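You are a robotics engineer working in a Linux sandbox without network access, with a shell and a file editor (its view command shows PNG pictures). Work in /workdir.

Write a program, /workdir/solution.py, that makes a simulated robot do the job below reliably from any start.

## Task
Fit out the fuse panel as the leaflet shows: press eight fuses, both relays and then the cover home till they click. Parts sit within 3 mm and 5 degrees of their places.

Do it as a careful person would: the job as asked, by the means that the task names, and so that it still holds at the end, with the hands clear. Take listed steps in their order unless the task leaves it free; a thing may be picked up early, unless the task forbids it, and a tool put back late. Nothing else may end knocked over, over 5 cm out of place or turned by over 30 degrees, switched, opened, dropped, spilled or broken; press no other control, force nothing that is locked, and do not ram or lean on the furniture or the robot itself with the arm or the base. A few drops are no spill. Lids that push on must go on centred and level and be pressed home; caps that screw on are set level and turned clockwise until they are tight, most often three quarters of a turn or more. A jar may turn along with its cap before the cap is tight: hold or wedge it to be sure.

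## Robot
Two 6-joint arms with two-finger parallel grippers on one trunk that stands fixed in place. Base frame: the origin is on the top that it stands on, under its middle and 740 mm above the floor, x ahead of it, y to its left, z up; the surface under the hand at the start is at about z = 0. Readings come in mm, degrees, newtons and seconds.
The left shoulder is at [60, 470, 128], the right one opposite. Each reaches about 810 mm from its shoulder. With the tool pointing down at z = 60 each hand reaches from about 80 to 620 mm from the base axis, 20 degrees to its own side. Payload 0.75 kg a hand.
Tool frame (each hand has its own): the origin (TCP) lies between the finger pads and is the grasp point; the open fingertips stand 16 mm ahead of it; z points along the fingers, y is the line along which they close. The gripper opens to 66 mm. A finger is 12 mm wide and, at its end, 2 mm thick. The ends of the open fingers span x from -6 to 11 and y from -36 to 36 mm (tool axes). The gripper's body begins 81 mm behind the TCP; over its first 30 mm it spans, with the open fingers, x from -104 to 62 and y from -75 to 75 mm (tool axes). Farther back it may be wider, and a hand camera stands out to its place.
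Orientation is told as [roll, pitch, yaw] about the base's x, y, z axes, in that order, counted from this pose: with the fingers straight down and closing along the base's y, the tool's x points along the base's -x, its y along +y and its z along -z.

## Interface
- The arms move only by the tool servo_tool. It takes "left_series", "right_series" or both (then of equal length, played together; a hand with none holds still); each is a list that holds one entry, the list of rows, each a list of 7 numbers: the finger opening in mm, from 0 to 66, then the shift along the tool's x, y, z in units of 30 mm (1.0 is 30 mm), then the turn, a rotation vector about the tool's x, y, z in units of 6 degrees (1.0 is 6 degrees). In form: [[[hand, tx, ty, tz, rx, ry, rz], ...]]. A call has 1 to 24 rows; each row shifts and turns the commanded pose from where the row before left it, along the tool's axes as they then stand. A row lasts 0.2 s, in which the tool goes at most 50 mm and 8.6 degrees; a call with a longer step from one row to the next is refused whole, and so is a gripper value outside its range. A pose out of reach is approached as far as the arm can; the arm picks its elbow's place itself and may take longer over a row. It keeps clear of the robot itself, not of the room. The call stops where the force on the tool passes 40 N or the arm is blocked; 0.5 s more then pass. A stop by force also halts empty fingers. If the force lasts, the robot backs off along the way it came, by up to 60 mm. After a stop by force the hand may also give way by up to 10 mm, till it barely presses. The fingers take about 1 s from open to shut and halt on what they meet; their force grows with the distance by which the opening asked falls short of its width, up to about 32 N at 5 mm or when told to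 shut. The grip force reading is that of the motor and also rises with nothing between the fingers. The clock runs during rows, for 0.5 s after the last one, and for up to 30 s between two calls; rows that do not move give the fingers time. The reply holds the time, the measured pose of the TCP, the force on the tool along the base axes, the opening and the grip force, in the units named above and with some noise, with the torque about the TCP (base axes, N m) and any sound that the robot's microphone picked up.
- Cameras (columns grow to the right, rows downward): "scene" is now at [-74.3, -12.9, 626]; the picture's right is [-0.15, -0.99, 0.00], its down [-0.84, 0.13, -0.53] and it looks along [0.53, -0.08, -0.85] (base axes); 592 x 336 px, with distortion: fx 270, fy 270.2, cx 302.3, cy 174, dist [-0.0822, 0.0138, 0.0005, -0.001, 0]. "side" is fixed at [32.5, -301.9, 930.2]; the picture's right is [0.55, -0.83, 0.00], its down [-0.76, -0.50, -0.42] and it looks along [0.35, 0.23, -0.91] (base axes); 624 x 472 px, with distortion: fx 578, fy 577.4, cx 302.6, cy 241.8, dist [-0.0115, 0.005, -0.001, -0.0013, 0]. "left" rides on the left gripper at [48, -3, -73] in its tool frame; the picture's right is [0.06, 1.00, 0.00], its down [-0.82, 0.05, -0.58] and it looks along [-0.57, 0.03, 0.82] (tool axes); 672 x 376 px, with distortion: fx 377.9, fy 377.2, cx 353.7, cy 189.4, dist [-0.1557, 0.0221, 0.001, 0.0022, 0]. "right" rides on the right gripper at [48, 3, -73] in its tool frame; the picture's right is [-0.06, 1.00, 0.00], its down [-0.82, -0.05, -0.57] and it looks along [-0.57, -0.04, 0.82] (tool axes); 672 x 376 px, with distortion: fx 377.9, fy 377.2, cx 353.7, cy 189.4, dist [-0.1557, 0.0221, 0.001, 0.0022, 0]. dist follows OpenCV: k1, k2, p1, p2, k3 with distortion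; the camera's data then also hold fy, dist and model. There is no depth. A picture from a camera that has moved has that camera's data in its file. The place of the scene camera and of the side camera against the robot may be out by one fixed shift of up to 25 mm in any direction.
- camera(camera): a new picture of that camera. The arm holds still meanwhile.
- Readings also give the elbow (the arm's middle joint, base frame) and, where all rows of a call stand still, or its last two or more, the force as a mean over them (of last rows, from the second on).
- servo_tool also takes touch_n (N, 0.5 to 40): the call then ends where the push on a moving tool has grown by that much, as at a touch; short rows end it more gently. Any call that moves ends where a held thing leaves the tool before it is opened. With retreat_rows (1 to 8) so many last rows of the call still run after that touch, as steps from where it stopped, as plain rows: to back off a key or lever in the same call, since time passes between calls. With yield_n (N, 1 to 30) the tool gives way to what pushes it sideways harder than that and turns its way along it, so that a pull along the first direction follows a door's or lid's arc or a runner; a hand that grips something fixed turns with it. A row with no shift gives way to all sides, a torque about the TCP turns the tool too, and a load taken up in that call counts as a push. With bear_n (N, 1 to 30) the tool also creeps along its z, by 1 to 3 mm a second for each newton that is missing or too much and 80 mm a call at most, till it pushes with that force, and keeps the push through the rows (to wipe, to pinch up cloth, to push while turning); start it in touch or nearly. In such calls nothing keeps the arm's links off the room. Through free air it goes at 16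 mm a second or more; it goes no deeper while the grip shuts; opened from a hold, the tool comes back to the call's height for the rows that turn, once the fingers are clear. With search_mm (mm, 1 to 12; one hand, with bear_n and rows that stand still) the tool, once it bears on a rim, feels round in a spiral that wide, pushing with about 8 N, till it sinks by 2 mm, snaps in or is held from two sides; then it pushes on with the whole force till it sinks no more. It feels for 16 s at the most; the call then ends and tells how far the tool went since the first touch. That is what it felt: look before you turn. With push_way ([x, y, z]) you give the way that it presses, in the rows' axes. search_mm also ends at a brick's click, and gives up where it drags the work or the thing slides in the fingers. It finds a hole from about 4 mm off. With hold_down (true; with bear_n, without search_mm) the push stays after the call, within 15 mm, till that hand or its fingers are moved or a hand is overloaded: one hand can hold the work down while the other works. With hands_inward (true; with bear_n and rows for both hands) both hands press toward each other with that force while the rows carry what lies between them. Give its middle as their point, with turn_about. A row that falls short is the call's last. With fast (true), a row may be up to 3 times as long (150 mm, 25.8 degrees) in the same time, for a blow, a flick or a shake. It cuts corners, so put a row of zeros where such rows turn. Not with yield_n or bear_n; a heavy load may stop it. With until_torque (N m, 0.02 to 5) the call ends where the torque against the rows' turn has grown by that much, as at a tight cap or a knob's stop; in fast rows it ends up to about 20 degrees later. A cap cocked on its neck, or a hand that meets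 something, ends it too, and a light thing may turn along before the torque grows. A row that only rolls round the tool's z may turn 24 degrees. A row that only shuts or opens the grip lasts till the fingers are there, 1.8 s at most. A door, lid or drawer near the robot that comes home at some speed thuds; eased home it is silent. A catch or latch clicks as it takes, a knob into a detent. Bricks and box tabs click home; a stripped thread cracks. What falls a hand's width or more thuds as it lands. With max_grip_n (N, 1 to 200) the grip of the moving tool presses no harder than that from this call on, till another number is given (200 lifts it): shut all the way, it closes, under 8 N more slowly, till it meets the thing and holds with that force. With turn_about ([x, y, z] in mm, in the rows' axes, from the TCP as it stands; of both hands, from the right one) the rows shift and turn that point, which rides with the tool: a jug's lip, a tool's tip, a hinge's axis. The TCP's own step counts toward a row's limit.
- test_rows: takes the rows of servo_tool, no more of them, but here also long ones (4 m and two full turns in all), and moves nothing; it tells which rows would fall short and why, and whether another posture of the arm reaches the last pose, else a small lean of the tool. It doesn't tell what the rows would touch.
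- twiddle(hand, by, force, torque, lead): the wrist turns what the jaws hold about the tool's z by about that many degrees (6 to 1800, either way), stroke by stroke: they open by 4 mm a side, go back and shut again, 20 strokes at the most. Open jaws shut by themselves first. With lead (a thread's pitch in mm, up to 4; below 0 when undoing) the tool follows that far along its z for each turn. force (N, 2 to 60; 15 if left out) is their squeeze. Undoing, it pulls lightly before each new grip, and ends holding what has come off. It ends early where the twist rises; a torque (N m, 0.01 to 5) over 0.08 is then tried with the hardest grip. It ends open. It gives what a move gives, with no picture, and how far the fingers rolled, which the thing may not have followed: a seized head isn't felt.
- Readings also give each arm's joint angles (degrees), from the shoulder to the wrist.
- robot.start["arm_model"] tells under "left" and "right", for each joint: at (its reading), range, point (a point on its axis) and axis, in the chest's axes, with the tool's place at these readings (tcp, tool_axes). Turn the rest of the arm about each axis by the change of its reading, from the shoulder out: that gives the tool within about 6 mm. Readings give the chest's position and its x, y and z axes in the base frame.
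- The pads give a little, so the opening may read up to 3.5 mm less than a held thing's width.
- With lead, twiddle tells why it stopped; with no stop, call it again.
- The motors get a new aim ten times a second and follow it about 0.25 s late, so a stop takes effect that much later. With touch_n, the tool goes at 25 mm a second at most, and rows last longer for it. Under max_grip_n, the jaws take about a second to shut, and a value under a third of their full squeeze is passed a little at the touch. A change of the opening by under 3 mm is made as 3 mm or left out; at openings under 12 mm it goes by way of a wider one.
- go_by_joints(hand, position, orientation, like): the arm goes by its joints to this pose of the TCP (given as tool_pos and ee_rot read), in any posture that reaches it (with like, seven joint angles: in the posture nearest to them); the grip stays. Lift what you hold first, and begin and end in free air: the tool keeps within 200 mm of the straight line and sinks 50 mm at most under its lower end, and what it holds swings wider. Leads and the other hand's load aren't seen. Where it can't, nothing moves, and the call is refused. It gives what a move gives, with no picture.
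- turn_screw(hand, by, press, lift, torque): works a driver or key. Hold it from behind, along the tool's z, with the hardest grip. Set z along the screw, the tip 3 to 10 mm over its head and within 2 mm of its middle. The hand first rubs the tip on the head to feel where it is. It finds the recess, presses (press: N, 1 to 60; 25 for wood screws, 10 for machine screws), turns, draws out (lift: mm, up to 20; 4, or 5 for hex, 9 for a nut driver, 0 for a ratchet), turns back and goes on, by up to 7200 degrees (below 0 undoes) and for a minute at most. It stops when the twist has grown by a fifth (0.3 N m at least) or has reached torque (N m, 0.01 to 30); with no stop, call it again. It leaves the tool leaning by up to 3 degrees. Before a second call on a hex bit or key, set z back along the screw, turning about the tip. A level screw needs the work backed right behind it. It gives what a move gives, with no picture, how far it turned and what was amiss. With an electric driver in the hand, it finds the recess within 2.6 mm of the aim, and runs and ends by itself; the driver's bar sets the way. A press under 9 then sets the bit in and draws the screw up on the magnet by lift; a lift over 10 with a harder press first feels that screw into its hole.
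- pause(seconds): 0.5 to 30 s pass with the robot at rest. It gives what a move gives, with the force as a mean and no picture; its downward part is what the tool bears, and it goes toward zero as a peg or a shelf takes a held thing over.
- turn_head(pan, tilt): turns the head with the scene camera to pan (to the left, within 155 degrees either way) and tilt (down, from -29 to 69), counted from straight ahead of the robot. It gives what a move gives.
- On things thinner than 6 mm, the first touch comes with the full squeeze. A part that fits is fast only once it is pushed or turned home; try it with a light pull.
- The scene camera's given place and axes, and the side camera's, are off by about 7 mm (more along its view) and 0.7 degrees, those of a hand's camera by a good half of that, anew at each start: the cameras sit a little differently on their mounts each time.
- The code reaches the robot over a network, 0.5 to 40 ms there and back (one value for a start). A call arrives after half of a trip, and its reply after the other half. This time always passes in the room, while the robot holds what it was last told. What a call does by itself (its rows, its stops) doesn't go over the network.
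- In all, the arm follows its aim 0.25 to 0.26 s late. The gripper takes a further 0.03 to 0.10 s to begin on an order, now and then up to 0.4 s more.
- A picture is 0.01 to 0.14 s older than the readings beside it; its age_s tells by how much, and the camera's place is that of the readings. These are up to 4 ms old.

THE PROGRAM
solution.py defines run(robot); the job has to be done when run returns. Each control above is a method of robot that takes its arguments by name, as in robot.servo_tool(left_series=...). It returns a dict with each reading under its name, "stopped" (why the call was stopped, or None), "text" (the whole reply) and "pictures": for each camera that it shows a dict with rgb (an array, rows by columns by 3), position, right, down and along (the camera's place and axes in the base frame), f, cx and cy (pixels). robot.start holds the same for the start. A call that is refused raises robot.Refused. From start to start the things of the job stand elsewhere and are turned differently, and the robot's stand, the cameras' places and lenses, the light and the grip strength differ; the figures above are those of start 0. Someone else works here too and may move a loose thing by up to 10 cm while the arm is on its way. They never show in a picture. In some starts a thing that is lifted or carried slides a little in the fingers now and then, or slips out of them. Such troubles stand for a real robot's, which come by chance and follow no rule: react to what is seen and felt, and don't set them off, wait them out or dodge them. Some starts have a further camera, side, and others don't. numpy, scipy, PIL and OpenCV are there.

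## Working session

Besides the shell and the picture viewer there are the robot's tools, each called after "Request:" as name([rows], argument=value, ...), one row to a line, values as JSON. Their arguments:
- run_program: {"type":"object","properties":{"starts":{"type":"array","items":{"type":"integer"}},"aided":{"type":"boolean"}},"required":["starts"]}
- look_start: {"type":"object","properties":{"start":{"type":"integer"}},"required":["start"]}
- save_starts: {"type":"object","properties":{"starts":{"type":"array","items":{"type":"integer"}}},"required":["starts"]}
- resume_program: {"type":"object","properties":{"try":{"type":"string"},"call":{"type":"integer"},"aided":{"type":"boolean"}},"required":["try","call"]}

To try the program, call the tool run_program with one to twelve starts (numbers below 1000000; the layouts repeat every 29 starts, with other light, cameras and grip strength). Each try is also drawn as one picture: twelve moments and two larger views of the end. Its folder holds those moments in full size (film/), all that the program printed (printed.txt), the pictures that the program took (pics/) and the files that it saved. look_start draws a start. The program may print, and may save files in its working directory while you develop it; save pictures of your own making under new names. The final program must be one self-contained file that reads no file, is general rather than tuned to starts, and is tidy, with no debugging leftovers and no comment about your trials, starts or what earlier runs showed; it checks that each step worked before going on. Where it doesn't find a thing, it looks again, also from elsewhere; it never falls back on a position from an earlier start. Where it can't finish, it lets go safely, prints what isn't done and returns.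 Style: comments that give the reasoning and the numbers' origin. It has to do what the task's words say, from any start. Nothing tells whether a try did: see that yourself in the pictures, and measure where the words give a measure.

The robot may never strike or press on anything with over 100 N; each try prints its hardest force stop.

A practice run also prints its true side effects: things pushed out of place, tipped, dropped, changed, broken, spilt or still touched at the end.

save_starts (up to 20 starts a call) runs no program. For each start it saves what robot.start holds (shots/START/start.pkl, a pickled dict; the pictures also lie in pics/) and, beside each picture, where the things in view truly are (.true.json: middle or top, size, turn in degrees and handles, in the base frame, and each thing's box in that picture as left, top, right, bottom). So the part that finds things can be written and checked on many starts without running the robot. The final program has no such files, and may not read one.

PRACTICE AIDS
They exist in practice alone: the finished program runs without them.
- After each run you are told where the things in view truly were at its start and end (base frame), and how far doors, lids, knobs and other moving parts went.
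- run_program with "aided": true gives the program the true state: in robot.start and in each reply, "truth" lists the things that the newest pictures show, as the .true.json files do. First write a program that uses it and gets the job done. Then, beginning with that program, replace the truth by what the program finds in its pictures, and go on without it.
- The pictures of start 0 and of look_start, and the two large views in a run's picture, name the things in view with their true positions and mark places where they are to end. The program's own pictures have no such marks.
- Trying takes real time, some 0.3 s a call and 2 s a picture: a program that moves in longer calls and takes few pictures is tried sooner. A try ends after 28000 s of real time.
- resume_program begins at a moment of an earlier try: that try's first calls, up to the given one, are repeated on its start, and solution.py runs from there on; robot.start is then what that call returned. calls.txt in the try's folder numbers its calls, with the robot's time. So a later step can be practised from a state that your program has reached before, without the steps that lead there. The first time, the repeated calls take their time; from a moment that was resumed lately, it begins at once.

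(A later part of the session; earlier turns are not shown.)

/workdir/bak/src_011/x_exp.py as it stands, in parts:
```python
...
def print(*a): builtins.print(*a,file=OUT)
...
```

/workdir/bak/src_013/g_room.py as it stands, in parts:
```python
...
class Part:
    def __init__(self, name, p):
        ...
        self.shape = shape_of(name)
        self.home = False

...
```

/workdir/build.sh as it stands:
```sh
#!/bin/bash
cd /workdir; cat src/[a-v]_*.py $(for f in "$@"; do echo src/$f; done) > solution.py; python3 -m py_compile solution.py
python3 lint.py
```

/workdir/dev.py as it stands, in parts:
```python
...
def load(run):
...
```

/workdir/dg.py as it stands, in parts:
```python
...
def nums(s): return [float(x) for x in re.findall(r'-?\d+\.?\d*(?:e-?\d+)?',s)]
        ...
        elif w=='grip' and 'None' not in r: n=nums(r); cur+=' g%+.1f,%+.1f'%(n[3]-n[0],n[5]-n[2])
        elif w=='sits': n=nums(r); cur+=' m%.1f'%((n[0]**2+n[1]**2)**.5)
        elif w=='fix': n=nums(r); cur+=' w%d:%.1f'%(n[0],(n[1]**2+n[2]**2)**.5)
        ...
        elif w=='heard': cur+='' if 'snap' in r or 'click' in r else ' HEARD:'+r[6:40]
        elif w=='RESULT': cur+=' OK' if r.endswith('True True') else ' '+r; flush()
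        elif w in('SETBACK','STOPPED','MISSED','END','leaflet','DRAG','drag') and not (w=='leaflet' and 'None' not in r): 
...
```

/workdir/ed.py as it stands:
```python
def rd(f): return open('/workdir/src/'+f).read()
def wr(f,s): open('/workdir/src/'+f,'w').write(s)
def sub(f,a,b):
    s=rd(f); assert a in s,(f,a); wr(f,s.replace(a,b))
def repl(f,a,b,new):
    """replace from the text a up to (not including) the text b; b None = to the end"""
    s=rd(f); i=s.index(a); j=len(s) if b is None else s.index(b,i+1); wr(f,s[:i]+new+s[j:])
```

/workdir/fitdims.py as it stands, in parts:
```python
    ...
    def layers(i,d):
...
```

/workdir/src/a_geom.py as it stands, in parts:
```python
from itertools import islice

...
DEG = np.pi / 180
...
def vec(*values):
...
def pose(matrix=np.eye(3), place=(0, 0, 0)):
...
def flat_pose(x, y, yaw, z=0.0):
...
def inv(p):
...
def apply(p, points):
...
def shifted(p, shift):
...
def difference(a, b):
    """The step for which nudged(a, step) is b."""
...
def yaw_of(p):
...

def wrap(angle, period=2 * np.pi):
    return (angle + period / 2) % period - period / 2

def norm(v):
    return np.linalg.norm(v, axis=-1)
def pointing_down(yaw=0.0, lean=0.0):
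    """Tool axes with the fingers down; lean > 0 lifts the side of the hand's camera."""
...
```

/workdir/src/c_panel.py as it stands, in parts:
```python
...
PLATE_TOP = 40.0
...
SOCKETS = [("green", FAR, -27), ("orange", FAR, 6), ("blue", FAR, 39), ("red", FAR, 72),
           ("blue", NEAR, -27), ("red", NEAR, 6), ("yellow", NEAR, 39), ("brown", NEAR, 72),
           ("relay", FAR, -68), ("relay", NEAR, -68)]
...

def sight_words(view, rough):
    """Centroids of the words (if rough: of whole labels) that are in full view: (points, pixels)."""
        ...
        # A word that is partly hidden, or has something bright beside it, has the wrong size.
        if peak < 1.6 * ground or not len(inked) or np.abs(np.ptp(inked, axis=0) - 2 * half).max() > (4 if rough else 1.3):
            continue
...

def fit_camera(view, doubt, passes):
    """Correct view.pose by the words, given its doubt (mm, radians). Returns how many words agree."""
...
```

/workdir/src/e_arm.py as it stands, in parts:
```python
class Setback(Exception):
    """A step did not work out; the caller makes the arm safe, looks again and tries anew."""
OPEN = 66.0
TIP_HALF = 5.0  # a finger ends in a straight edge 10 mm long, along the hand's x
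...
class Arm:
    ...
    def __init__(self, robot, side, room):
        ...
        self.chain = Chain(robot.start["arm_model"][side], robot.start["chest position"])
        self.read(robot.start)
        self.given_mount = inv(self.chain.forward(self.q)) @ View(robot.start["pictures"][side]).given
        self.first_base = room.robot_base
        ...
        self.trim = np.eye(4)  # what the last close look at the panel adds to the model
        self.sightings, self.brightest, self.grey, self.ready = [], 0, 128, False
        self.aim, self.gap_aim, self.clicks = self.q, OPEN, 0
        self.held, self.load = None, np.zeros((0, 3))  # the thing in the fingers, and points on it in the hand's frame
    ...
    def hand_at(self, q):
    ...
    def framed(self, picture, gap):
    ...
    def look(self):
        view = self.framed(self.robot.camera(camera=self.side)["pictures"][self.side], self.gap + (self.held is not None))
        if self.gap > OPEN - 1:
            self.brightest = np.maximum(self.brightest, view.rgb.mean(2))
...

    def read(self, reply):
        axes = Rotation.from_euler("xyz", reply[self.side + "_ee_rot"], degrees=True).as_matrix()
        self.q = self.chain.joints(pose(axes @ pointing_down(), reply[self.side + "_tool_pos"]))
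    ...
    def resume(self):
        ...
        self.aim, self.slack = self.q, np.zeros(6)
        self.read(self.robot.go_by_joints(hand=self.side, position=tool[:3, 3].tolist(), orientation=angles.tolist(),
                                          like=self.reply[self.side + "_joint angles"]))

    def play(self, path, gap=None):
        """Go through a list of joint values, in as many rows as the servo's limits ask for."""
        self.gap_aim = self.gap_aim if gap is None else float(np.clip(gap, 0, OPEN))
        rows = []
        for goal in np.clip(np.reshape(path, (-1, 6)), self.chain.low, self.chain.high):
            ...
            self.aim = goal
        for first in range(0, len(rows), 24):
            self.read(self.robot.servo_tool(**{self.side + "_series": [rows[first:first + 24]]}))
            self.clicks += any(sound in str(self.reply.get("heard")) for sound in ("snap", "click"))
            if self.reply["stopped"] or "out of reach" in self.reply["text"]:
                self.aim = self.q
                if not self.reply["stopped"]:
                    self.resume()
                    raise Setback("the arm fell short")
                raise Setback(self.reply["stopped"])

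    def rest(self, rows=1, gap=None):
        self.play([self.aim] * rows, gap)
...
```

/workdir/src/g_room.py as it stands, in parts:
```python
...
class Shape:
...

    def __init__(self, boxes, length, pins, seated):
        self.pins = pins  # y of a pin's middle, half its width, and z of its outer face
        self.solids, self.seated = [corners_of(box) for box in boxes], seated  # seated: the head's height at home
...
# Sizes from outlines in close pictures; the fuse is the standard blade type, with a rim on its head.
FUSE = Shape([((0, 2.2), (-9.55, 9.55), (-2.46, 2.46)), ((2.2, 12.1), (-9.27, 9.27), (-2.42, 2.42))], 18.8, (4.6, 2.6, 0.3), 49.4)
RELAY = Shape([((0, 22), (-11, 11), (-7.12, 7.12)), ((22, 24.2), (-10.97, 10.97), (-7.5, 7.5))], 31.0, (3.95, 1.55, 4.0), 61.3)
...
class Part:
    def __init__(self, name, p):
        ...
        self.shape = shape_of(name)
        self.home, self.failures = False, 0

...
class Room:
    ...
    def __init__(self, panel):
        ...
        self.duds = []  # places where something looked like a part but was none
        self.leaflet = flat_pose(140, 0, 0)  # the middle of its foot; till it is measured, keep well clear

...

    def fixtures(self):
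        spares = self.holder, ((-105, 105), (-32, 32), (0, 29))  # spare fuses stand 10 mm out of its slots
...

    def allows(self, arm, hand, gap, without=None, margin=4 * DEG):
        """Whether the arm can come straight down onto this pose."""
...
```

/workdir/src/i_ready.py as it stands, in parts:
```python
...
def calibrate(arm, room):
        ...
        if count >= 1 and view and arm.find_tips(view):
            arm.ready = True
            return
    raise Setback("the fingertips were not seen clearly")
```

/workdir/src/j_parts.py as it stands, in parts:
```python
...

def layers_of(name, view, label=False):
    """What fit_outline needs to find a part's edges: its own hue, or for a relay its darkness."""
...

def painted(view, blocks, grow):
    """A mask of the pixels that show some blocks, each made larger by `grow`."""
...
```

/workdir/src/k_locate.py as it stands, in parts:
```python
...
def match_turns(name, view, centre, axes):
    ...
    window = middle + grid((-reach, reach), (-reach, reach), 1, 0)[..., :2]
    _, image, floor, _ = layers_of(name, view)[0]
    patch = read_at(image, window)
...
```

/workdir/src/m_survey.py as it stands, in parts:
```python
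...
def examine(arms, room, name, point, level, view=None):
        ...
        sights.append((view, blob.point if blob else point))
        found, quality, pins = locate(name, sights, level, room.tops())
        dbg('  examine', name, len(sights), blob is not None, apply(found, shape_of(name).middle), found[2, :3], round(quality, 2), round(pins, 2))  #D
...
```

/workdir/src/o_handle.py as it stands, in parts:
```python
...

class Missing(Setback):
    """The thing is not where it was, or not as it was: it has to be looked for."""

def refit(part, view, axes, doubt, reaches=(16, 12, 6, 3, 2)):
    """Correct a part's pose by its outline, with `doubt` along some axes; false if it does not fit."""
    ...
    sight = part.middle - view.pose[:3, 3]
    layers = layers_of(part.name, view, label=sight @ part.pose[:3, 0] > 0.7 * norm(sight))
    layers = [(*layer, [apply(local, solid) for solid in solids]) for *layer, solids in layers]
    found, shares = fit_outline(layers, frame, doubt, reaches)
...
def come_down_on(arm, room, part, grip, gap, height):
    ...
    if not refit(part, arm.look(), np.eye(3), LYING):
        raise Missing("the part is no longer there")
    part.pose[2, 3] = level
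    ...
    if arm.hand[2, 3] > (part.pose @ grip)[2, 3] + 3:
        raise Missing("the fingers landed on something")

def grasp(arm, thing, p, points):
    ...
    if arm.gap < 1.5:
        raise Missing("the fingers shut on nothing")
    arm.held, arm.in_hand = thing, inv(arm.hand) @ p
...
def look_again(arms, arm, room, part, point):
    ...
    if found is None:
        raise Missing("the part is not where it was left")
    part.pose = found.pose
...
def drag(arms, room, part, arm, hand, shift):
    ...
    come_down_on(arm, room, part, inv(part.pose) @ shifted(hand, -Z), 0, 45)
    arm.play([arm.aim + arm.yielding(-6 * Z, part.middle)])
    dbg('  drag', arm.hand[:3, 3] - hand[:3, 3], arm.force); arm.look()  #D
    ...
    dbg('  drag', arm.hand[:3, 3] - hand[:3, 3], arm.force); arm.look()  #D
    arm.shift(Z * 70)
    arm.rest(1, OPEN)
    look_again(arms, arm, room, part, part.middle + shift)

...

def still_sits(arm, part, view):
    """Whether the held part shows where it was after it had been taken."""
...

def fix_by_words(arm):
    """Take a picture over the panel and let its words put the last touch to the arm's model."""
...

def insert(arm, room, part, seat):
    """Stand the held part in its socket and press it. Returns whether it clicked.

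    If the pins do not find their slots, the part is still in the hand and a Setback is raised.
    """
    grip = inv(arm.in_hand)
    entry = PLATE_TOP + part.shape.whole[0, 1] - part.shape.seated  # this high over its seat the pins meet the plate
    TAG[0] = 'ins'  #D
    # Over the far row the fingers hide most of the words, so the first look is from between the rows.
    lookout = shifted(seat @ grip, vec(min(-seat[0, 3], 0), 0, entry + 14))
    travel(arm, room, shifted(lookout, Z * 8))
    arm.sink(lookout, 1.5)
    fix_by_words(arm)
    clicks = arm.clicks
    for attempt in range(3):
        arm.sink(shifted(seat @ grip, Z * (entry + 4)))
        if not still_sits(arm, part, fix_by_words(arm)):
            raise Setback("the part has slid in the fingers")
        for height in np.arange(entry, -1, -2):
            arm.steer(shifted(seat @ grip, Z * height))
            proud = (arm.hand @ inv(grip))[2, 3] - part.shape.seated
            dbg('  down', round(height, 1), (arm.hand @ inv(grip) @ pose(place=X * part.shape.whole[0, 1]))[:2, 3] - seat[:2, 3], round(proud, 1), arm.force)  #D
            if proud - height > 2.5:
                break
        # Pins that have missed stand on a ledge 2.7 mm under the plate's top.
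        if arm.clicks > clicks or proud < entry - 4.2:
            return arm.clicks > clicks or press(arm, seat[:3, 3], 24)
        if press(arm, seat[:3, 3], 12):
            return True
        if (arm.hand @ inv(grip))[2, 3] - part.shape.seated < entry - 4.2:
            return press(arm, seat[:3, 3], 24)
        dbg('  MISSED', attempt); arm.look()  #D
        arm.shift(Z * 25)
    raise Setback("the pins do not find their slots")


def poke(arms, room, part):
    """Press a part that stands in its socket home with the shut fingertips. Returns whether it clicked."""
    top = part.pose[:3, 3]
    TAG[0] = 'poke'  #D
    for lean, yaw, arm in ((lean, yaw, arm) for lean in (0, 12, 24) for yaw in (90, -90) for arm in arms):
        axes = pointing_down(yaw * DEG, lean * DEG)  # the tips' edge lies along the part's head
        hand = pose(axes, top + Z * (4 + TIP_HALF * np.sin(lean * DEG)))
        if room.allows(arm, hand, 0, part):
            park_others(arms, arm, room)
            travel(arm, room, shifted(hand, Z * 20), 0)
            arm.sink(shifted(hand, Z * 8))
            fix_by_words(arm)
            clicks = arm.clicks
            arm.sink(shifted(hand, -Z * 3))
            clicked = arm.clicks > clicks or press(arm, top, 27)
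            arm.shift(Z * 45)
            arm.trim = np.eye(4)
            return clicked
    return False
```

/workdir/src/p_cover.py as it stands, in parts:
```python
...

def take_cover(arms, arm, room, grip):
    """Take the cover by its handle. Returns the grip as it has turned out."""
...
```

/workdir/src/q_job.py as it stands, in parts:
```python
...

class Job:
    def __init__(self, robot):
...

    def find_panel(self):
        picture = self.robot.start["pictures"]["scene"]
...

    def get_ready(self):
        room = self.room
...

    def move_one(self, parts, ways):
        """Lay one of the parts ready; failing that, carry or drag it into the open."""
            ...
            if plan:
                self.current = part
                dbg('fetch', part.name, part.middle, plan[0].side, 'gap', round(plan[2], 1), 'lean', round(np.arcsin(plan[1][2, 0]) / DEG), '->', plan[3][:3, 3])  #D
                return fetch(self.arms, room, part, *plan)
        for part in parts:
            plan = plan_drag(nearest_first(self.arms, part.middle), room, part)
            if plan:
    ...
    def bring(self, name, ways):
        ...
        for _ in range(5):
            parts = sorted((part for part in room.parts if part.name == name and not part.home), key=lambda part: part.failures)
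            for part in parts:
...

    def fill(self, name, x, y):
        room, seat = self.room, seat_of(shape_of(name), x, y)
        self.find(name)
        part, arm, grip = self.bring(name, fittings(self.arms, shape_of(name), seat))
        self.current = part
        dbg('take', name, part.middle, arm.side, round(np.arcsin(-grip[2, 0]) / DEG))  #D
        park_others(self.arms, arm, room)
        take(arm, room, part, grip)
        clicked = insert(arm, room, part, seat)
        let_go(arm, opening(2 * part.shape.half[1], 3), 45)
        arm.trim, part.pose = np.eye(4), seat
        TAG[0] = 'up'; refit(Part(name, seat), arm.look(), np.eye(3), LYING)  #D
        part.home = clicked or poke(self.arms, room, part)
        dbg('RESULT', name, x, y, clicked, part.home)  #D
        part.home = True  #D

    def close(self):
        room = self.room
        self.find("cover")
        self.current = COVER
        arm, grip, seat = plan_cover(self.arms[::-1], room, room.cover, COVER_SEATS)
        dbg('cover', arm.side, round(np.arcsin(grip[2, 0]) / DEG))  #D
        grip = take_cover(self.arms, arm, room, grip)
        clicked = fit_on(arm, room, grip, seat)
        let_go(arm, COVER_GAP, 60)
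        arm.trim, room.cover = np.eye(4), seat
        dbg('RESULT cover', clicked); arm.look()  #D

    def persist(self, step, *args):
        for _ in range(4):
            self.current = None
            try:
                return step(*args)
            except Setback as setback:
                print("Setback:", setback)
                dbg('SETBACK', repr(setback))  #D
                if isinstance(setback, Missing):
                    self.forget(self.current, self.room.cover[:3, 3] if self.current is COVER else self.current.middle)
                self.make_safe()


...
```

View /workdir/v/a.png

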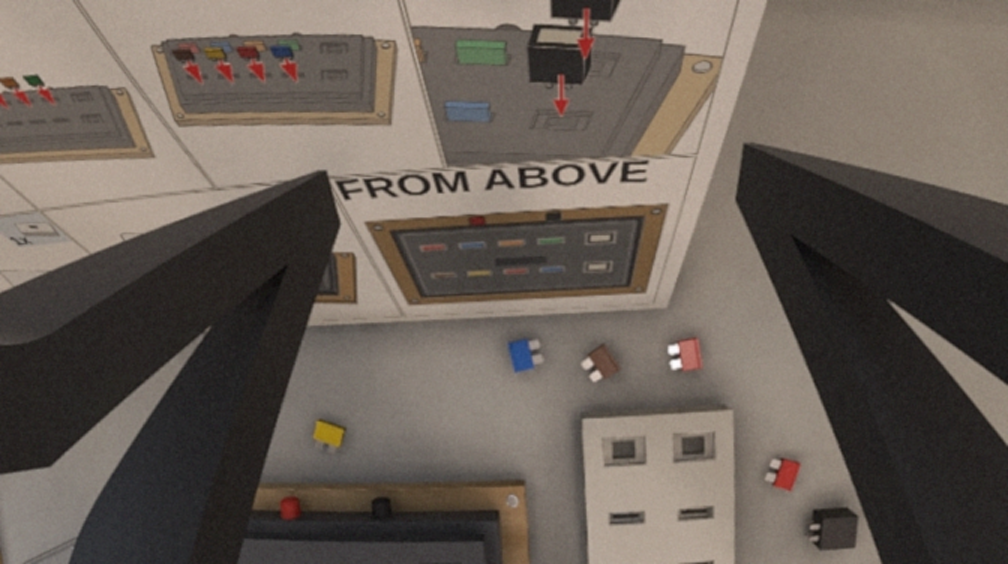

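```bash
cd /workdir && cat > t2.py <<'E'
from dev import *
import inspect
src=open('src/c_panel.py').read(); i=src.index('def sight_words'); j=src.index('def fit_camera')
body=src[i:j].replace("        if peak < 1.6","        INFO.append((int(y),int(x),round(float(peak/ground),2),(np.ptp(inked,axis=0)-2*half).round(1).tolist() if len(inked) else 0))\n        if peak < 1.6")
exec(body)
for r in sorted(glob.glob('runs/017_*')):
    for l in load(r.split('/')[1]):
        if l['kind']=='pic' and l['tag']=='fit' and l['gap']<15:
            INFO=[]; v=l['v']; sight_words(v,False); print(r[9:],round(l['t']),round(l['hand'][2,3]),INFO)
E
python3 t2.py; grep -h -A12 -B12 ' fix' runs/017_start0/out.txt | tail -32 | cut -c1-150
```

```text
start0 936 108 [(6, 12, 1.52, [1.0, 3.4]), (-26, 12, 1.54, [1.3, 1.4]), (6, -26, 1.97, [-0.2, 0.1]), (6, -34, 1.89, [0.0, -0.3]), (-26, -34, 2.01, [1.2, 2.5])]
start0 937 92 [(-26, 12, 1.66, [1.3, 1.7]), (-26, -26, 2.76, [-0.2, 0.5]), (-26, -34, 1.99, [-0.2, -0.5])]
start0 945 88 [(-26, 20, 1.5, [-0.2, -0.2]), (-26, 12, 1.54, [-0.2, -0.3]), (-26, -26, 3.69, [-3.2, -17.5]), (-26, -34, 2.04, [0.0, -0.2])]
start0 951 79 [(-26, 20, 1.5, [0.0, 0.0]), (-26, 12, 1.56, [-0.2, -0.1]), (-26, -26, 2.02, [1.0, 1.5]), (-26, -34, 2.04, [0.0, -0.2])]
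start13 1174 110 [(6, 20, 2.4, [-0.5, -0.3]), (6, 12, 2.35, [-0.3, -0.3]), (6, -26, 2.34, [-0.5, -0.7]), (6, -34, 2.31, [-0.2, -0.3])]
start13 1176 93 [(6, 20, 2.49, [-0.5, -0.6]), (6, 12, 2.4, [-0.3, -0.3]), (6, -26, 2.28, [-0.2, -0.4]), (6, -34, 2.23, [-0.2, -0.1])]
start13 1179 86 [(6, 20, 2.47, [-0.2, -0.6]), (6, 12, 2.42, [-0.3, -0.3]), (6, -26, 2.25, [-0.5, -0.7]), (6, -34, 2.25, [-0.2, -0.1])]
start13 1188 73 [(6, 20, 2.59, [-0.5, -0.6]), (6, 12, 2.38, [-0.5, -0.1]), (6, -26, 2.28, [-0.5, -0.7]), (6, -34, 2.21, [-0.2, -0.3])]
start3 1072 104 [(6, 20, 1.9, [0.8, -0.1]), (6, 12, 2.0, [-0.0, 0.2]), (6, -26, 1.93, [-0.2, 0.1]), (6, -34, 1.94, [0.0, -0.1])]
start3 1074 93 [(6, 12, 2.0, [-0.0, -0.1]), (6, -26, 1.97, [-0.5, 0.1]), (6, -34, 1.98, [0.0, -0.1])]
start3 1076 88 [(6, 12, 2.05, [-0.3, -0.1]), (6, -26, 1.98, [-0.5, -0.2]), (6, -34, 1.99, [0.0, -0.1])]
start3 1085 73 []
start7 1044 112 [(-26, -34, 1.16, [1.2, 1.8])]
start7 1046 95 [(-26, 20, 1.74, [-0.5, -0.2]), (-26, 12, 1.72, [-0.2, -0.3]), (-26, -34, 1.17, [1.2, 2.0])]
start7 1047 89 [(-26, 20, 1.76, [-0.2, 0.0]), (-26, 12, 1.76, [-0.2, -0.1]), (-26, -26, 2.96, [-3.0, -7.2]), (-26, -34, 1.2, [1.2, 1.8])]
start7 1052 80 [(-26, 20, 1.78, [-0.2, 0.0]), (-26, 12, 1.82, [0.0, -0.1]), (-26, -26, 3.02, [-2.5, -7.2]), (-26, -34, 1.18, [1.2, 2.2])]
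904   down 7.7 [0.01 0.26] 8.2 [ 0.4 -0.1  3.3]
905   down 5.7 [0.25 0.07] 7.4 [1.2 2.  5.1]
905   down 3.7 [0.3  0.82] 6.3 [-1.9  0.1  8.3]
906   press 3 [-16.29 -67.35  57.76] [-1.3  0.7 10.5] 21.4
907   press 6 [-16.36 -67.13  56.09] [ 0.1  2.9 14.6] 21.4
907   press 9 [-16.42 -66.94  54.64] [-0.7  0.2 19.2] 21.4
908 heard snap
908   press 12 [-16.3  -67.8   52.98] [-1.4 -4.1 20. ] 21.4
911   refit up [0.84 1.  ] [-1.22  0.42  3.65  0.06  1.88  0.02]
911 RESULT relay -17.0 -68 True True
911 cover left 12
922   cover fit [0.92 0.94] [-0.96 -0.04 -4.6  -0.29  0.22 -0.  ]
925   cover fit [0.89 0.57] [-1.03  0.5   2.84 -0.01  1.12  0.08]
929   sunk [-0.96  0.2  -1.85] [ 5.4 -5.  -1.6]
930   gap 11.3
931   cover held [0.82 0.42] [ 0.1  -1.2   0.83 -2.26  1.09 -0.05]
936   fix 2 [-0.4  -0.2   1.27  0.29  0.04 -0.52]
936   cover held [0.74] [-2.28  0.11 -5.1  -0.07  3.25  0.42]
937   fix 2 [ 1.32 -1.02 -1.48 -0.4   0.1   1.02]
937   cover held [0.77] [-1.4   0.12 -5.25 -0.05  2.14  0.36]
945   fix 0 [0. 0. 0. 0. 0. 0.]
945   cover held [0.72] [-0.38  0.14 -5.33 -0.06  0.5  -0.4 ]
946   down 12.0 [ 0.17 -0.58 13.48 -0.14  0.17  0.29] [ 2.9 -1.1  2.5]
947   down 10.0 [-0.41 -0.93  9.89 -0.14  0.16  0.6 ] [2.1 0.1 4.2]
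948   down 8.0 [-0.51 -0.92  9.69 -0.14  0.17  0.5 ] [ 2.5 -1.6  5.2]
948   down 6.0 [-0.89 -0.81  8.82 -0.42  0.67  0.48] [ 6.4 -6.7 10. ]
949   press 3 [ 0.2  -1.56 80.1 ] [-2.2  5.2  7.8] 11.3
950   press 6 [ 0.09 -1.66 80.  ] [ 3.8 -1.9 16.9] 11.3
950 heard snap
950   press 9 [ 0.36 -1.58 79.03] [ 1.6  0.2 20.6] 11.3
954 RESULT cover True
958 END cpu 64
```

```bash
cd /workdir && cat > e1.py <<'E'
from ed import *
sub('c_panel.py','peak < 1.6 * ground','peak < 1.35 * ground')

# ---- arm: clicks in every reply, refusals
sub('e_arm.py','''        self.read(robot.start)
        self.given_mount''','''        self.clicks = 0
        self.read(robot.start)
        self.given_mount''')
sub('e_arm.py','''self.sightings, self.brightest, self.grey, self.ready = [], 0, 128, False
        self.aim, self.gap_aim, self.clicks = self.q, OPEN, 0''','''self.sightings, self.brightest, self.grey = [], 0, 128
        self.gap_aim = OPEN''')
sub('i_ready.py','''            arm.ready = True
''','')
sub('e_arm.py','''        view = self.framed(self.robot.camera(camera=self.side)["pictures"][self.side], self.gap + (self.held is not None))
''','''        reply = self.robot.camera(camera=self.side)
        self.listen(reply)
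        view = self.framed(reply["pictures"][self.side], self.gap + (self.held is not None))
''')
sub('e_arm.py','''    def read(self, reply):
''','''    def listen(self, reply):
        self.clicks += any(sound in str(reply.get("heard")) for sound in ("snap", "click"))

    def read(self, reply):
        self.listen(reply)
''')
repl('e_arm.py','''        self.read(self.robot.go_by_joints(''','''    def play(''','''        try:
            self.read(self.robot.go_by_joints(hand=self.side, position=tool[:3, 3].tolist(), orientation=angles.tolist(),
                                              like=self.reply[self.side + "_joint angles"]))
        except self.robot.Refused as refusal:
            print("The arm keeps its old aim, which is near:", refusal)

''')
repl('e_arm.py','''        for first in range(0, len(rows), 24):''','''    def rest(''','''        for first in range(0, len(rows), 24):
            clicks = self.clicks
            self.read(self.robot.servo_tool(**{self.side + "_series": [rows[first:first + 24]]}))
            if self.reply["stopped"] or "out of reach" in self.reply["text"]:
                why, self.aim = self.reply["stopped"] or "the arm fell short", self.q
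                if self.clicks > clicks:  # the jolt of a part that goes home
                    return self.resume()
                raise Setback(why)

''')

# ---- room
sub('g_room.py','''    def __init__(self, boxes, length, pins, seated):
''','''    def __init__(self, boxes, length, pins, head, seated):
        self.head = corners_of(((0, 0), (-head[0], head[0]), (-head[1], head[1])))  # what stands out on the head's face
''')
repl('g_room.py','FUSE = Shape','TABLE = ','''# A relay's head bears a white label.
FUSE = Shape([((0, 2.2), (-9.55, 9.55), (-2.46, 2.46)), ((2.2, 12.1), (-9.27, 9.27), (-2.42, 2.42))],
             length=18.8, pins=(4.6, 2.6, 0.3), head=(9.7, 2.65), seated=49.4)
RELAY = Shape([((0, 22), (-11, 11), (-7.12, 7.12)), ((22, 24.2), (-10.97, 10.97), (-7.5, 7.5))],
              length=31.0, pins=(3.95, 1.55, 4.0), head=(8.07, 4.63), seated=61.3)

''')
sub('g_room.py','self.home, self.failures = False, 0','self.home = False')
sub('g_room.py','''        self.leaflet = flat''','''        self.last_seen = {}  # by name: where to look first for a thing that has gone missing
        self.leaflet = flat''')
sub('g_room.py','''    def fixtures(self):''','''    def props(self):
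        """What a part may lean on."""
        return self.tops() + [(part.pose, part.shape.body) for part in self.parts if part.home]

    def fixtures(self):''')
sub('g_room.py','''    def allows(self''','''    def loose(self, name):
        return [part for part in self.parts if part.name == name and not part.home]

    def lose(self, thing, place, why):
        """Strike off a part or the cover, to be looked for round that place; returns the setback."""
        if thing is COVER:
            self.cover, self.last_seen["cover"] = None, place
        else:
            self.parts.remove(thing)
            self.last_seen[thing.name] = place
        return Setback(why)

    def allows(self''')
sub('m_survey.py','level, room.tops())','level, room.props())')

repl('j_parts.py','def layers_of','def painted','''def body_layer(name, view):
    """What fit_outline needs to find a part's edges: its own hue, or for a relay its darkness."""
    if name == "relay":
        return view, 1.1 - view.tone.mean(2), 0.05, RELAY.solids
    own = np.mean(COLOURS[name][:2]) * DEG
    return view, view.tone @ np.float32(np.cos(own - vec(0, 120, 240) * DEG)), 0.04, FUSE.solids


def head_layer(name, view):
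    """The same for the face of its head alone, which shows well even over the dark panel."""
    _, image, floor, _ = body_layer(name, view)
    return view, 1.1 - image if name == "relay" else image, floor, [shape_of(name).head]


''')
sub('k_locate.py','layers_of(name, view)[0]','body_layer(name, view)')

# ---- handling
repl('o_handle.py','class Missing','def refit','')
sub('o_handle.py','''    layers = layers_of(part.name, view, label=sight @ part.pose[:3, 0] > 0.7 * norm(sight))
''','''    layers = [body_layer(part.name, view)]
    if part.shape is RELAY and sight @ part.pose[:3, 0] > 0.7 * norm(sight):
        layers.append(head_layer(part.name, view))
''')
sub('o_handle.py','raise Missing("the part is no longer there")','raise room.lose(part, part.middle, "the part is no longer there")')
sub('o_handle.py','raise Missing("the fingers landed on something")','raise room.lose(part, part.middle, "the fingers landed on something")')
sub('o_handle.py','raise Missing("the fingers shut on nothing")','raise arm.room.lose(thing, p[:3, 3], "the fingers shut on nothing")')
sub('o_handle.py','raise Missing("the part is not where it was left")','raise room.lose(part, point, "the part is not where it was left")')
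repl('o_handle.py','''    arm.play([arm.aim + arm.yielding(-6''','''    arm.shift(Z * 70)''','''    goal = arm.hand[:3, 3] + shift
    for _ in range(3):  # friction holds the soft arm back
        arm.shift((goal - arm.hand[:3, 3]) * vec(0.8, 0.8, 0), pace=4)
        dbg('  drag', arm.hand[:3, 3] - hand[:3, 3], arm.force)  #D
    moved = (arm.hand[:3, 3] - goal + shift) * vec(1, 1, 0)
''')
sub('o_handle.py','part.middle + shift)','part.middle + moved)')
repl('o_handle.py','def still_sits','def fix_by_words','''def head_shows(name, view, p, tolerance):
    """Whether a part's head shows at that pose, to within `tolerance` across its thickness."""
    doubt = vec(0.1, tolerance, 2, DEG, DEG, DEG)
    found, (share,) = fit_outline([head_layer(name, view)], p, doubt, (10, 6, 3, 2))
    dbg('  head', round(share, 2), difference(p, found)[1:3]); note(part=found, name=name)  #D
    return share > 0.35 and abs(difference(p, found)[2]) < tolerance


''')
repl('o_handle.py','def insert','def poke','''def insert(arm, room, part, seat):
    """Stand the held part in its socket and press it till it clicks; then let go."""
    grip = inv(arm.in_hand)
    entry = PLATE_TOP + part.shape.whole[0, 1] - part.shape.seated  # this high over its seat the pins meet the plate
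    TAG[0] = 'ins'  #D
    # Over the far row the fingers hide most of the words, so the first look is from between the rows.
    lookout = shifted(seat @ grip, vec(min(-seat[0, 3], 0), 0, entry + 14))
    travel(arm, room, shifted(lookout, Z * 8))
    arm.sink(lookout, 1.5)
    fix_by_words(arm)
    for _ in range(3):
        arm.sink(shifted(seat @ grip, Z * (entry + 4)))
        view = fix_by_words(arm)
        # The slots catch pins that are 1.5 mm off; a part that has slid by half of that is taken anew.
        if not head_shows(part.name, view, view.pose @ arm.tips @ arm.in_hand, 0.75):
            raise Setback("the part has slid in the fingers")
        clicked = seat_held(arm, seat, entry, seat[:3, 3], 24)
        proud = (arm.hand @ arm.in_hand)[2, 3] - seat[2, 3]
        if clicked or (proud < 3 and head_shows(part.name, fix_by_words(arm), shifted(seat, Z), 1.5)):
            let_go(arm, opening(2 * part.shape.half[1], 3), 45)
            arm.trim, part.pose, part.home = np.eye(4), seat, clicked
            TAG[0] = 'up'; head_shows(part.name, fix_by_words(arm), seat, 2); arm.trim = np.eye(4)  #D
            if clicked:
                return
            raise room.lose(part, part.middle, "the part stands in its socket but has not clicked")
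        dbg('  MISSED', proud); arm.look()  #D
        arm.shift(Z * 25)
    raise Setback("the pins do not find their slots")


def stands_in(arms, room, name, seat):
    """Whether a part of that name shows upright in that socket."""
    view = close_look(arms, room, seat[:3, 3], 175)
    if view is None:
        return False
    fit_camera(view, (4, DEG), (True, True, False, False))
    return head_shows(name, view, shifted(seat, Z), 1.5)


''')
sub('o_handle.py','''def insert(''','''def seat_held(arm, seat, entry, point, most):
    """Steer what is held down into its seat from `entry` over it, and press. Returns whether it clicked."""
    clicks = arm.clicks
    for height in np.arange(entry, -1, -2):
        arm.steer(shifted(seat @ inv(arm.in_hand), Z * height))
        proud = (arm.hand @ arm.in_hand)[2, 3] - seat[2, 3]
        dbg('  down', round(height, 1), (arm.hand @ arm.in_hand)[:2, 3] - seat[:2, 3], round(proud, 1), arm.force)  #D
        if proud - height > 2.5:
            break
    return arm.clicks > clicks or press(arm, point, most)


def insert(''')
repl('o_handle.py','def poke',None,'''def poke(arms, room, part):
    """Press a part that stands in its socket home with the shut fingertips."""
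    top = part.pose[:3, 3]
    TAG[0] = 'poke'  #D
    for lean, yaw, arm in product(vec(0, 12, 24) * DEG, vec(90, -90) * DEG, arms):
        hand = pose(pointing_down(yaw, lean), top + Z * (4 + TIP_HALF * np.sin(lean)))  # the tips' edge along its head
        if room.allows(arm, hand, 0, part):
            park_others(arms, arm, room)
            travel(arm, room, shifted(hand, Z * 20), 0)
            arm.sink(shifted(hand, Z * 8))
            fix_by_words(arm)
            clicks = arm.clicks
            arm.sink(shifted(hand, -Z * 3))
            part.home = arm.clicks > clicks or press(arm, top, 27)
            arm.shift(Z * 45)
            arm.trim = np.eye(4)
            break
    if not part.home:
        raise room.lose(part, top, "the part does not click")
''')
sub('a_geom.py','import islice','import islice, product')

# ---- cover
repl('p_cover.py','def take_cover',None,'''def cover_places(room):
    """Yield poses in which the cover would stand free on the table, the nearest to the panel first."""
    blocks = room.blocks(COVER)
    for spot in free_spots(room, COVER):
        for heading in np.arange(0, 360, 20) * DEG:
            if distances(apply(flat_pose(*spot[:2], heading, 5), COVER_SKIN), blocks).min() > 14:
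                yield flat_pose(*spot[:2], heading)


def take_cover(arms, arm, room, grip):
    """Take the cover by its handle, and measure how it hangs."""
    park_others(arms, arm, room)
    TAG[0] = 'cover'  #D
    travel(arm, room, shifted(room.cover @ grip, Z * 60), OPEN)
    for height in (60, 12):
        arm.sink(shifted(room.cover @ grip, Z * height), 3 if height > 12 else 0.6)
        found, shares = fit_cover(arm.look(), room.cover, vec(4, 4, 2, 0.3 * DEG, 0.3 * DEG, 2 * DEG))
        dbg('  cover fit', np.round(shares, 2), difference(room.cover, found) / np.repeat((1, DEG), 3)); note(cover=found)  #D
        if shares[0] < 0.4:
            raise room.lose(COVER, room.cover[:3, 3], "the cover is no longer there")
        room.cover = flat_pose(*found[:2, 3], yaw_of(found), found[2, 3])
    arm.rest(1, COVER_GAP)
    arm.sink(room.cover @ grip)
    dbg('  sunk', arm.hand[:3, 3] - (room.cover @ grip)[:3, 3], arm.force)  #D
    if arm.hand[2, 3] > (room.cover @ grip)[2, 3] + 6:
        raise room.lose(COVER, room.cover[:3, 3], "the fingers landed on something")
    grasp(arm, COVER, room.cover, COVER_SKIN)
    arm.shift(Z * 30)
    found, shares = fit_cover(arm.look(), arm.hand @ arm.in_hand, vec(2, 2, 1.5, 1.5 * DEG, 3 * DEG, 2 * DEG))
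    dbg('  cover held', np.round(shares, 2), difference(arm.hand @ arm.in_hand, found) / np.repeat((1, DEG), 3)); note(cover=found)  #D
    if shares[0] < 0.4:
        raise Setback("the cover does not hang in the fingers as it should")
    arm.in_hand = inv(arm.hand) @ found


def set_cover_down(arm, room, place):
    travel(arm, room, shifted(place @ inv(arm.in_hand), Z * 15))
    arm.sink(shifted(place @ inv(arm.in_hand), -Z * 2), 2)
    let_go(arm, COVER_GAP, 60)
    room.cover = place


def fit_on(arm, room, seat):
    """Lower the held cover round the plate and press it till it clicks; then let go."""
    TAG[0] = 'fit'  #D
    grip, entry = inv(arm.in_hand), PLATE_TOP - seat[2, 3]
    travel(arm, room, shifted(seat @ grip, Z * (entry + 40)))
    for _ in range(3):
        for height in (entry + 28, entry + 10, entry + 3):  # the relays stand 21 mm over the plate
            arm.sink(shifted(seat @ grip, Z * height))
            view = fix_by_words(arm)
            found, shares = fit_cover(view, arm.hand @ inv(grip), vec(2, 0.3, 1, 0.3 * DEG, 2 * DEG, 0.2 * DEG), walls=False)  #D
            dbg('  cover held', np.round(shares, 2), difference(arm.hand @ inv(grip), found) / np.repeat((1, DEG), 3)); note(cover=arm.hand @ inv(grip))  #D
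        clicked = seat_held(arm, seat, entry, apply(seat, Z * COVER[2][1]), 30)
        arm.look(); note(cover=arm.hand @ inv(grip))  #D
        if clicked:
            let_go(arm, COVER_GAP, 60)
            arm.trim, room.cover = np.eye(4), seat
            return
        dbg('  MISSED', (arm.hand @ arm.in_hand)[2, 3] - seat[2, 3])  #D
        arm.shift(Z * 50)
    raise Setback("the cover does not click")
''')

# ---- job
repl('q_job.py','class Job','    def find_panel','''TRIES = 8  # for each step


class Job:
    def __init__(self, robot):
        self.robot = robot
        self.room = Room(self.find_panel())
        self.arms = [Arm(robot, side, self.room) for side in ("right", "left")]

''')
repl('q_job.py','    def get_ready','    def move_one','''    def get_ready(self, arm):
        TAG[0] = 'cal'  #D
        park_others(self.arms, arm, self.room)
        calibrate(arm, self.room)

    def measure_leaflet(self):
        room, views = self.room, []
        TAG[0] = 'leaflet'  #D
        for _ in range(2):
            view = close_look(self.arms, room, apply(room.leaflet, DRAWING).mean(0) + 30 * X, 300, views)
            views += [view] if view else []
            found = view and find_leaflet(views, room.leaflet)
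            dbg('leaflet', None if found is None else (found[:2, 3], yaw_of(found) / DEG))  #D
            if found is not None:
                room.leaflet = found
                break

    def find(self, name):
        """Make sure that a loose thing of that name is known: look where it was last, then everywhere."""
        room = self.room
        TAG[0] = 'search'  #D

        def known():
            return room.cover is not None if name == "cover" else bool(room.loose(name))

        if name in room.last_seen:  # it may have been moved by 10 cm
            search(self.arms, room, room.last_seen.pop(name), 130, 260)
        for distance in (300, 240):
            if not known() or room.holder is None:
                search(self.arms, room, np.zeros(3), 900, distance)
        if not known():
            raise Setback(f"no {name} is to be seen")

    def make_safe(self):
        """After a setback: lift the hands clear, and put down what they still hold."""
        room = self.room
        TAG[0] = 'safe'  #D
        for arm in self.arms:
            arm.trim = np.eye(4)
            if arm.held is not None:
                arm.rest(1, 0)
            if arm.held is not None and arm.gap < 1.5:
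                room.lose(arm.held, arm.hand[:3, 3], "dropped")
                arm.held, arm.load = None, np.zeros((0, 3))
            if arm.held is None:
                arm.rest(1, max(arm.gap + 6, arm.gap_aim))
            arm.play(raised(arm, arm.hand_at(arm.aim), min(arm.hand[2, 3] + 50, TRAVEL_HEIGHT + 30))[1:])
            arm.resume()
            if arm.held is COVER:
                places = (place for place in cover_places(room) if room.allows(arm, place @ inv(arm.in_hand), COVER_GAP, COVER))
                set_cover_down(arm, room, first_of(places, "no room to put the cover down"))
            elif arm.held is not None:
                part, gap = arm.held, opening(arm.gap, 5)
                puts = (laid_down(part.shape, arm.hand, arm.hand @ arm.in_hand, lying) for lying in open_places(room, part))
                put = first_of((put for put in puts if room.allows(arm, put, gap, part)), "no room to put the part down")
                lay_down(self.arms, arm, room, put, gap)

''')
s=rd('q_job.py'); wr('q_job.py',s.replace("                self.current = part\n",""))
repl('q_job.py','''            parts = sorted((part''','''            for part in parts:
                for arm, grip''','''            parts = room.loose(name)
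''')
repl('q_job.py','    def fill',None,'''    def fill(self, name, x, y):
        room, seat = self.room, seat_of(shape_of(name), x, y)
        if name in room.last_seen and norm(room.last_seen[name] - seat[:3, 3]) < 50 and stands_in(self.arms, room, name, seat):
            del room.last_seen[name]
            room.parts.append(Part(name, seat))
            poke(self.arms, room, room.parts[-1])
            dbg('RESULT poked', name, x, y)  #D
            return
        self.find(name)
        part, arm, grip = self.bring(name, fittings(self.arms, shape_of(name), seat))
        dbg('take', name, part.middle, arm.side, round(np.arcsin(-grip[2, 0]) / DEG))  #D
        park_others(self.arms, arm, room)
        take(arm, room, part, grip)
        insert(arm, room, part, seat)
        dbg('RESULT', name, x, y)  #D

    def close(self):
        room, arms = self.room, self.arms[::-1]
        self.find("cover")
        plan = plan_cover(arms, room, room.cover, COVER_SEATS)
        if plan is None:  # no one grip serves both here and on the panel: go by way of another place
            places = (place for place in cover_places(room) if plan_cover(arms, room, place, COVER_SEATS))
            plans = (plan_cover(arms, room, room.cover, [place]) for place in places)
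            arm, grip, place = first_of(filter(None, plans), "no way to pick the cover up")
            take_cover(arms, arm, room, grip)
            set_cover_down(arm, room, place)
            plan = plan_cover(arms, room, room.cover, COVER_SEATS)
        arm, grip, seat = plan
        dbg('cover', arm.side, round(np.arcsin(grip[2, 0]) / DEG))  #D
        take_cover(arms, arm, room, grip)
        fit_on(arm, room, seat)
        dbg('RESULT cover'); arm.look()  #D

    def withdraw(self):
        for arm in self.arms:
            park(arm, self.room)

    def persist(self, step, *args):
        """Try a step till it has worked, making the arms safe after each setback. Returns whether it has."""
        for attempt in range(TRIES):
            try:
                if attempt:
                    self.make_safe()
                step(*args)
                return True
            except (Setback, self.robot.Refused) as setback:
                print("Setback:", setback)
                dbg('SETBACK', setback)  #D
        return False


def first_of(options, why):
    for option in options:
        return option
    raise Setback(why)


def run(robot):
    try:
        job = Job(robot)
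    except Setback as setback:
        print("Nothing is done:", setback)
        return
    steps = [(f"getting the {arm.side} arm ready", job.get_ready, arm) for arm in reversed(job.arms)]
    steps.append(("measuring the leaflet", job.measure_leaflet))
    steps += [(f"{name} at {x:.0f}, {y:.0f} mm from the panel's middle", job.fill, name, x, y) for name, x, y in SOCKETS]
    steps.append(("the cover", job.close))
    while steps and job.persist(*steps[0][1:]):
        steps.pop(0)
    if steps:
        job.persist(job.make_safe)
        print("Not done:", "; ".join(step[0] for step in steps))
    job.persist(job.withdraw)
''')
sub('dg.py',"elif w=='sits': n=nums(r); cur+=' m%.1f'%((n[0]**2+n[1]**2)**.5)","elif w=='head': n=nums(r); cur+=' h%.1f'%n[2]+('(%.2f)'%n[0] if n[0]<.6 else '')")
sub('dg.py',"cur+=' OK' if r.endswith('True True') else ' '+r;","cur+=' OK' if 'poked' not in r and 'cover' not in r else ' '+r;") if 0 else None
E
sed -i "s#sub('dg.py'#sub('../dg.py'#" e1.py; python3 e1.py && sed -i "s/cur+=' OK' if r.endswith('True True') else ' '+r;/cur+=' OK' if 'poked' not in r and 'cover' not in r else ' '+r;/" dg.py && ./build.sh x_log.py && python3 lint.py 1
```

```text
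unused ['wrap']
```

```bash
cd /workdir && cat > e1.py <<'E'
from ed import *
sub('e_arm.py','''                why, self.aim = self.reply["stopped"] or "the arm fell short", self.q
                if self.clicks > clicks:  # the jolt of a part that goes home
                    return self.resume()
                raise Setback(why)
''','''                stopped, clicked, self.aim = self.reply["stopped"], self.clicks > clicks, self.q
                if clicked or not stopped:
                    self.resume()
                if clicked:  # it was the jolt of a part going home
                    return
                raise Setback(stopped or "the arm fell short")
''')
repl('a_geom.py','def wrap','def norm','')
E
python3 e1.py && ./build.sh x_log.py && python3 lint.py 1
```

```text
unused []
```

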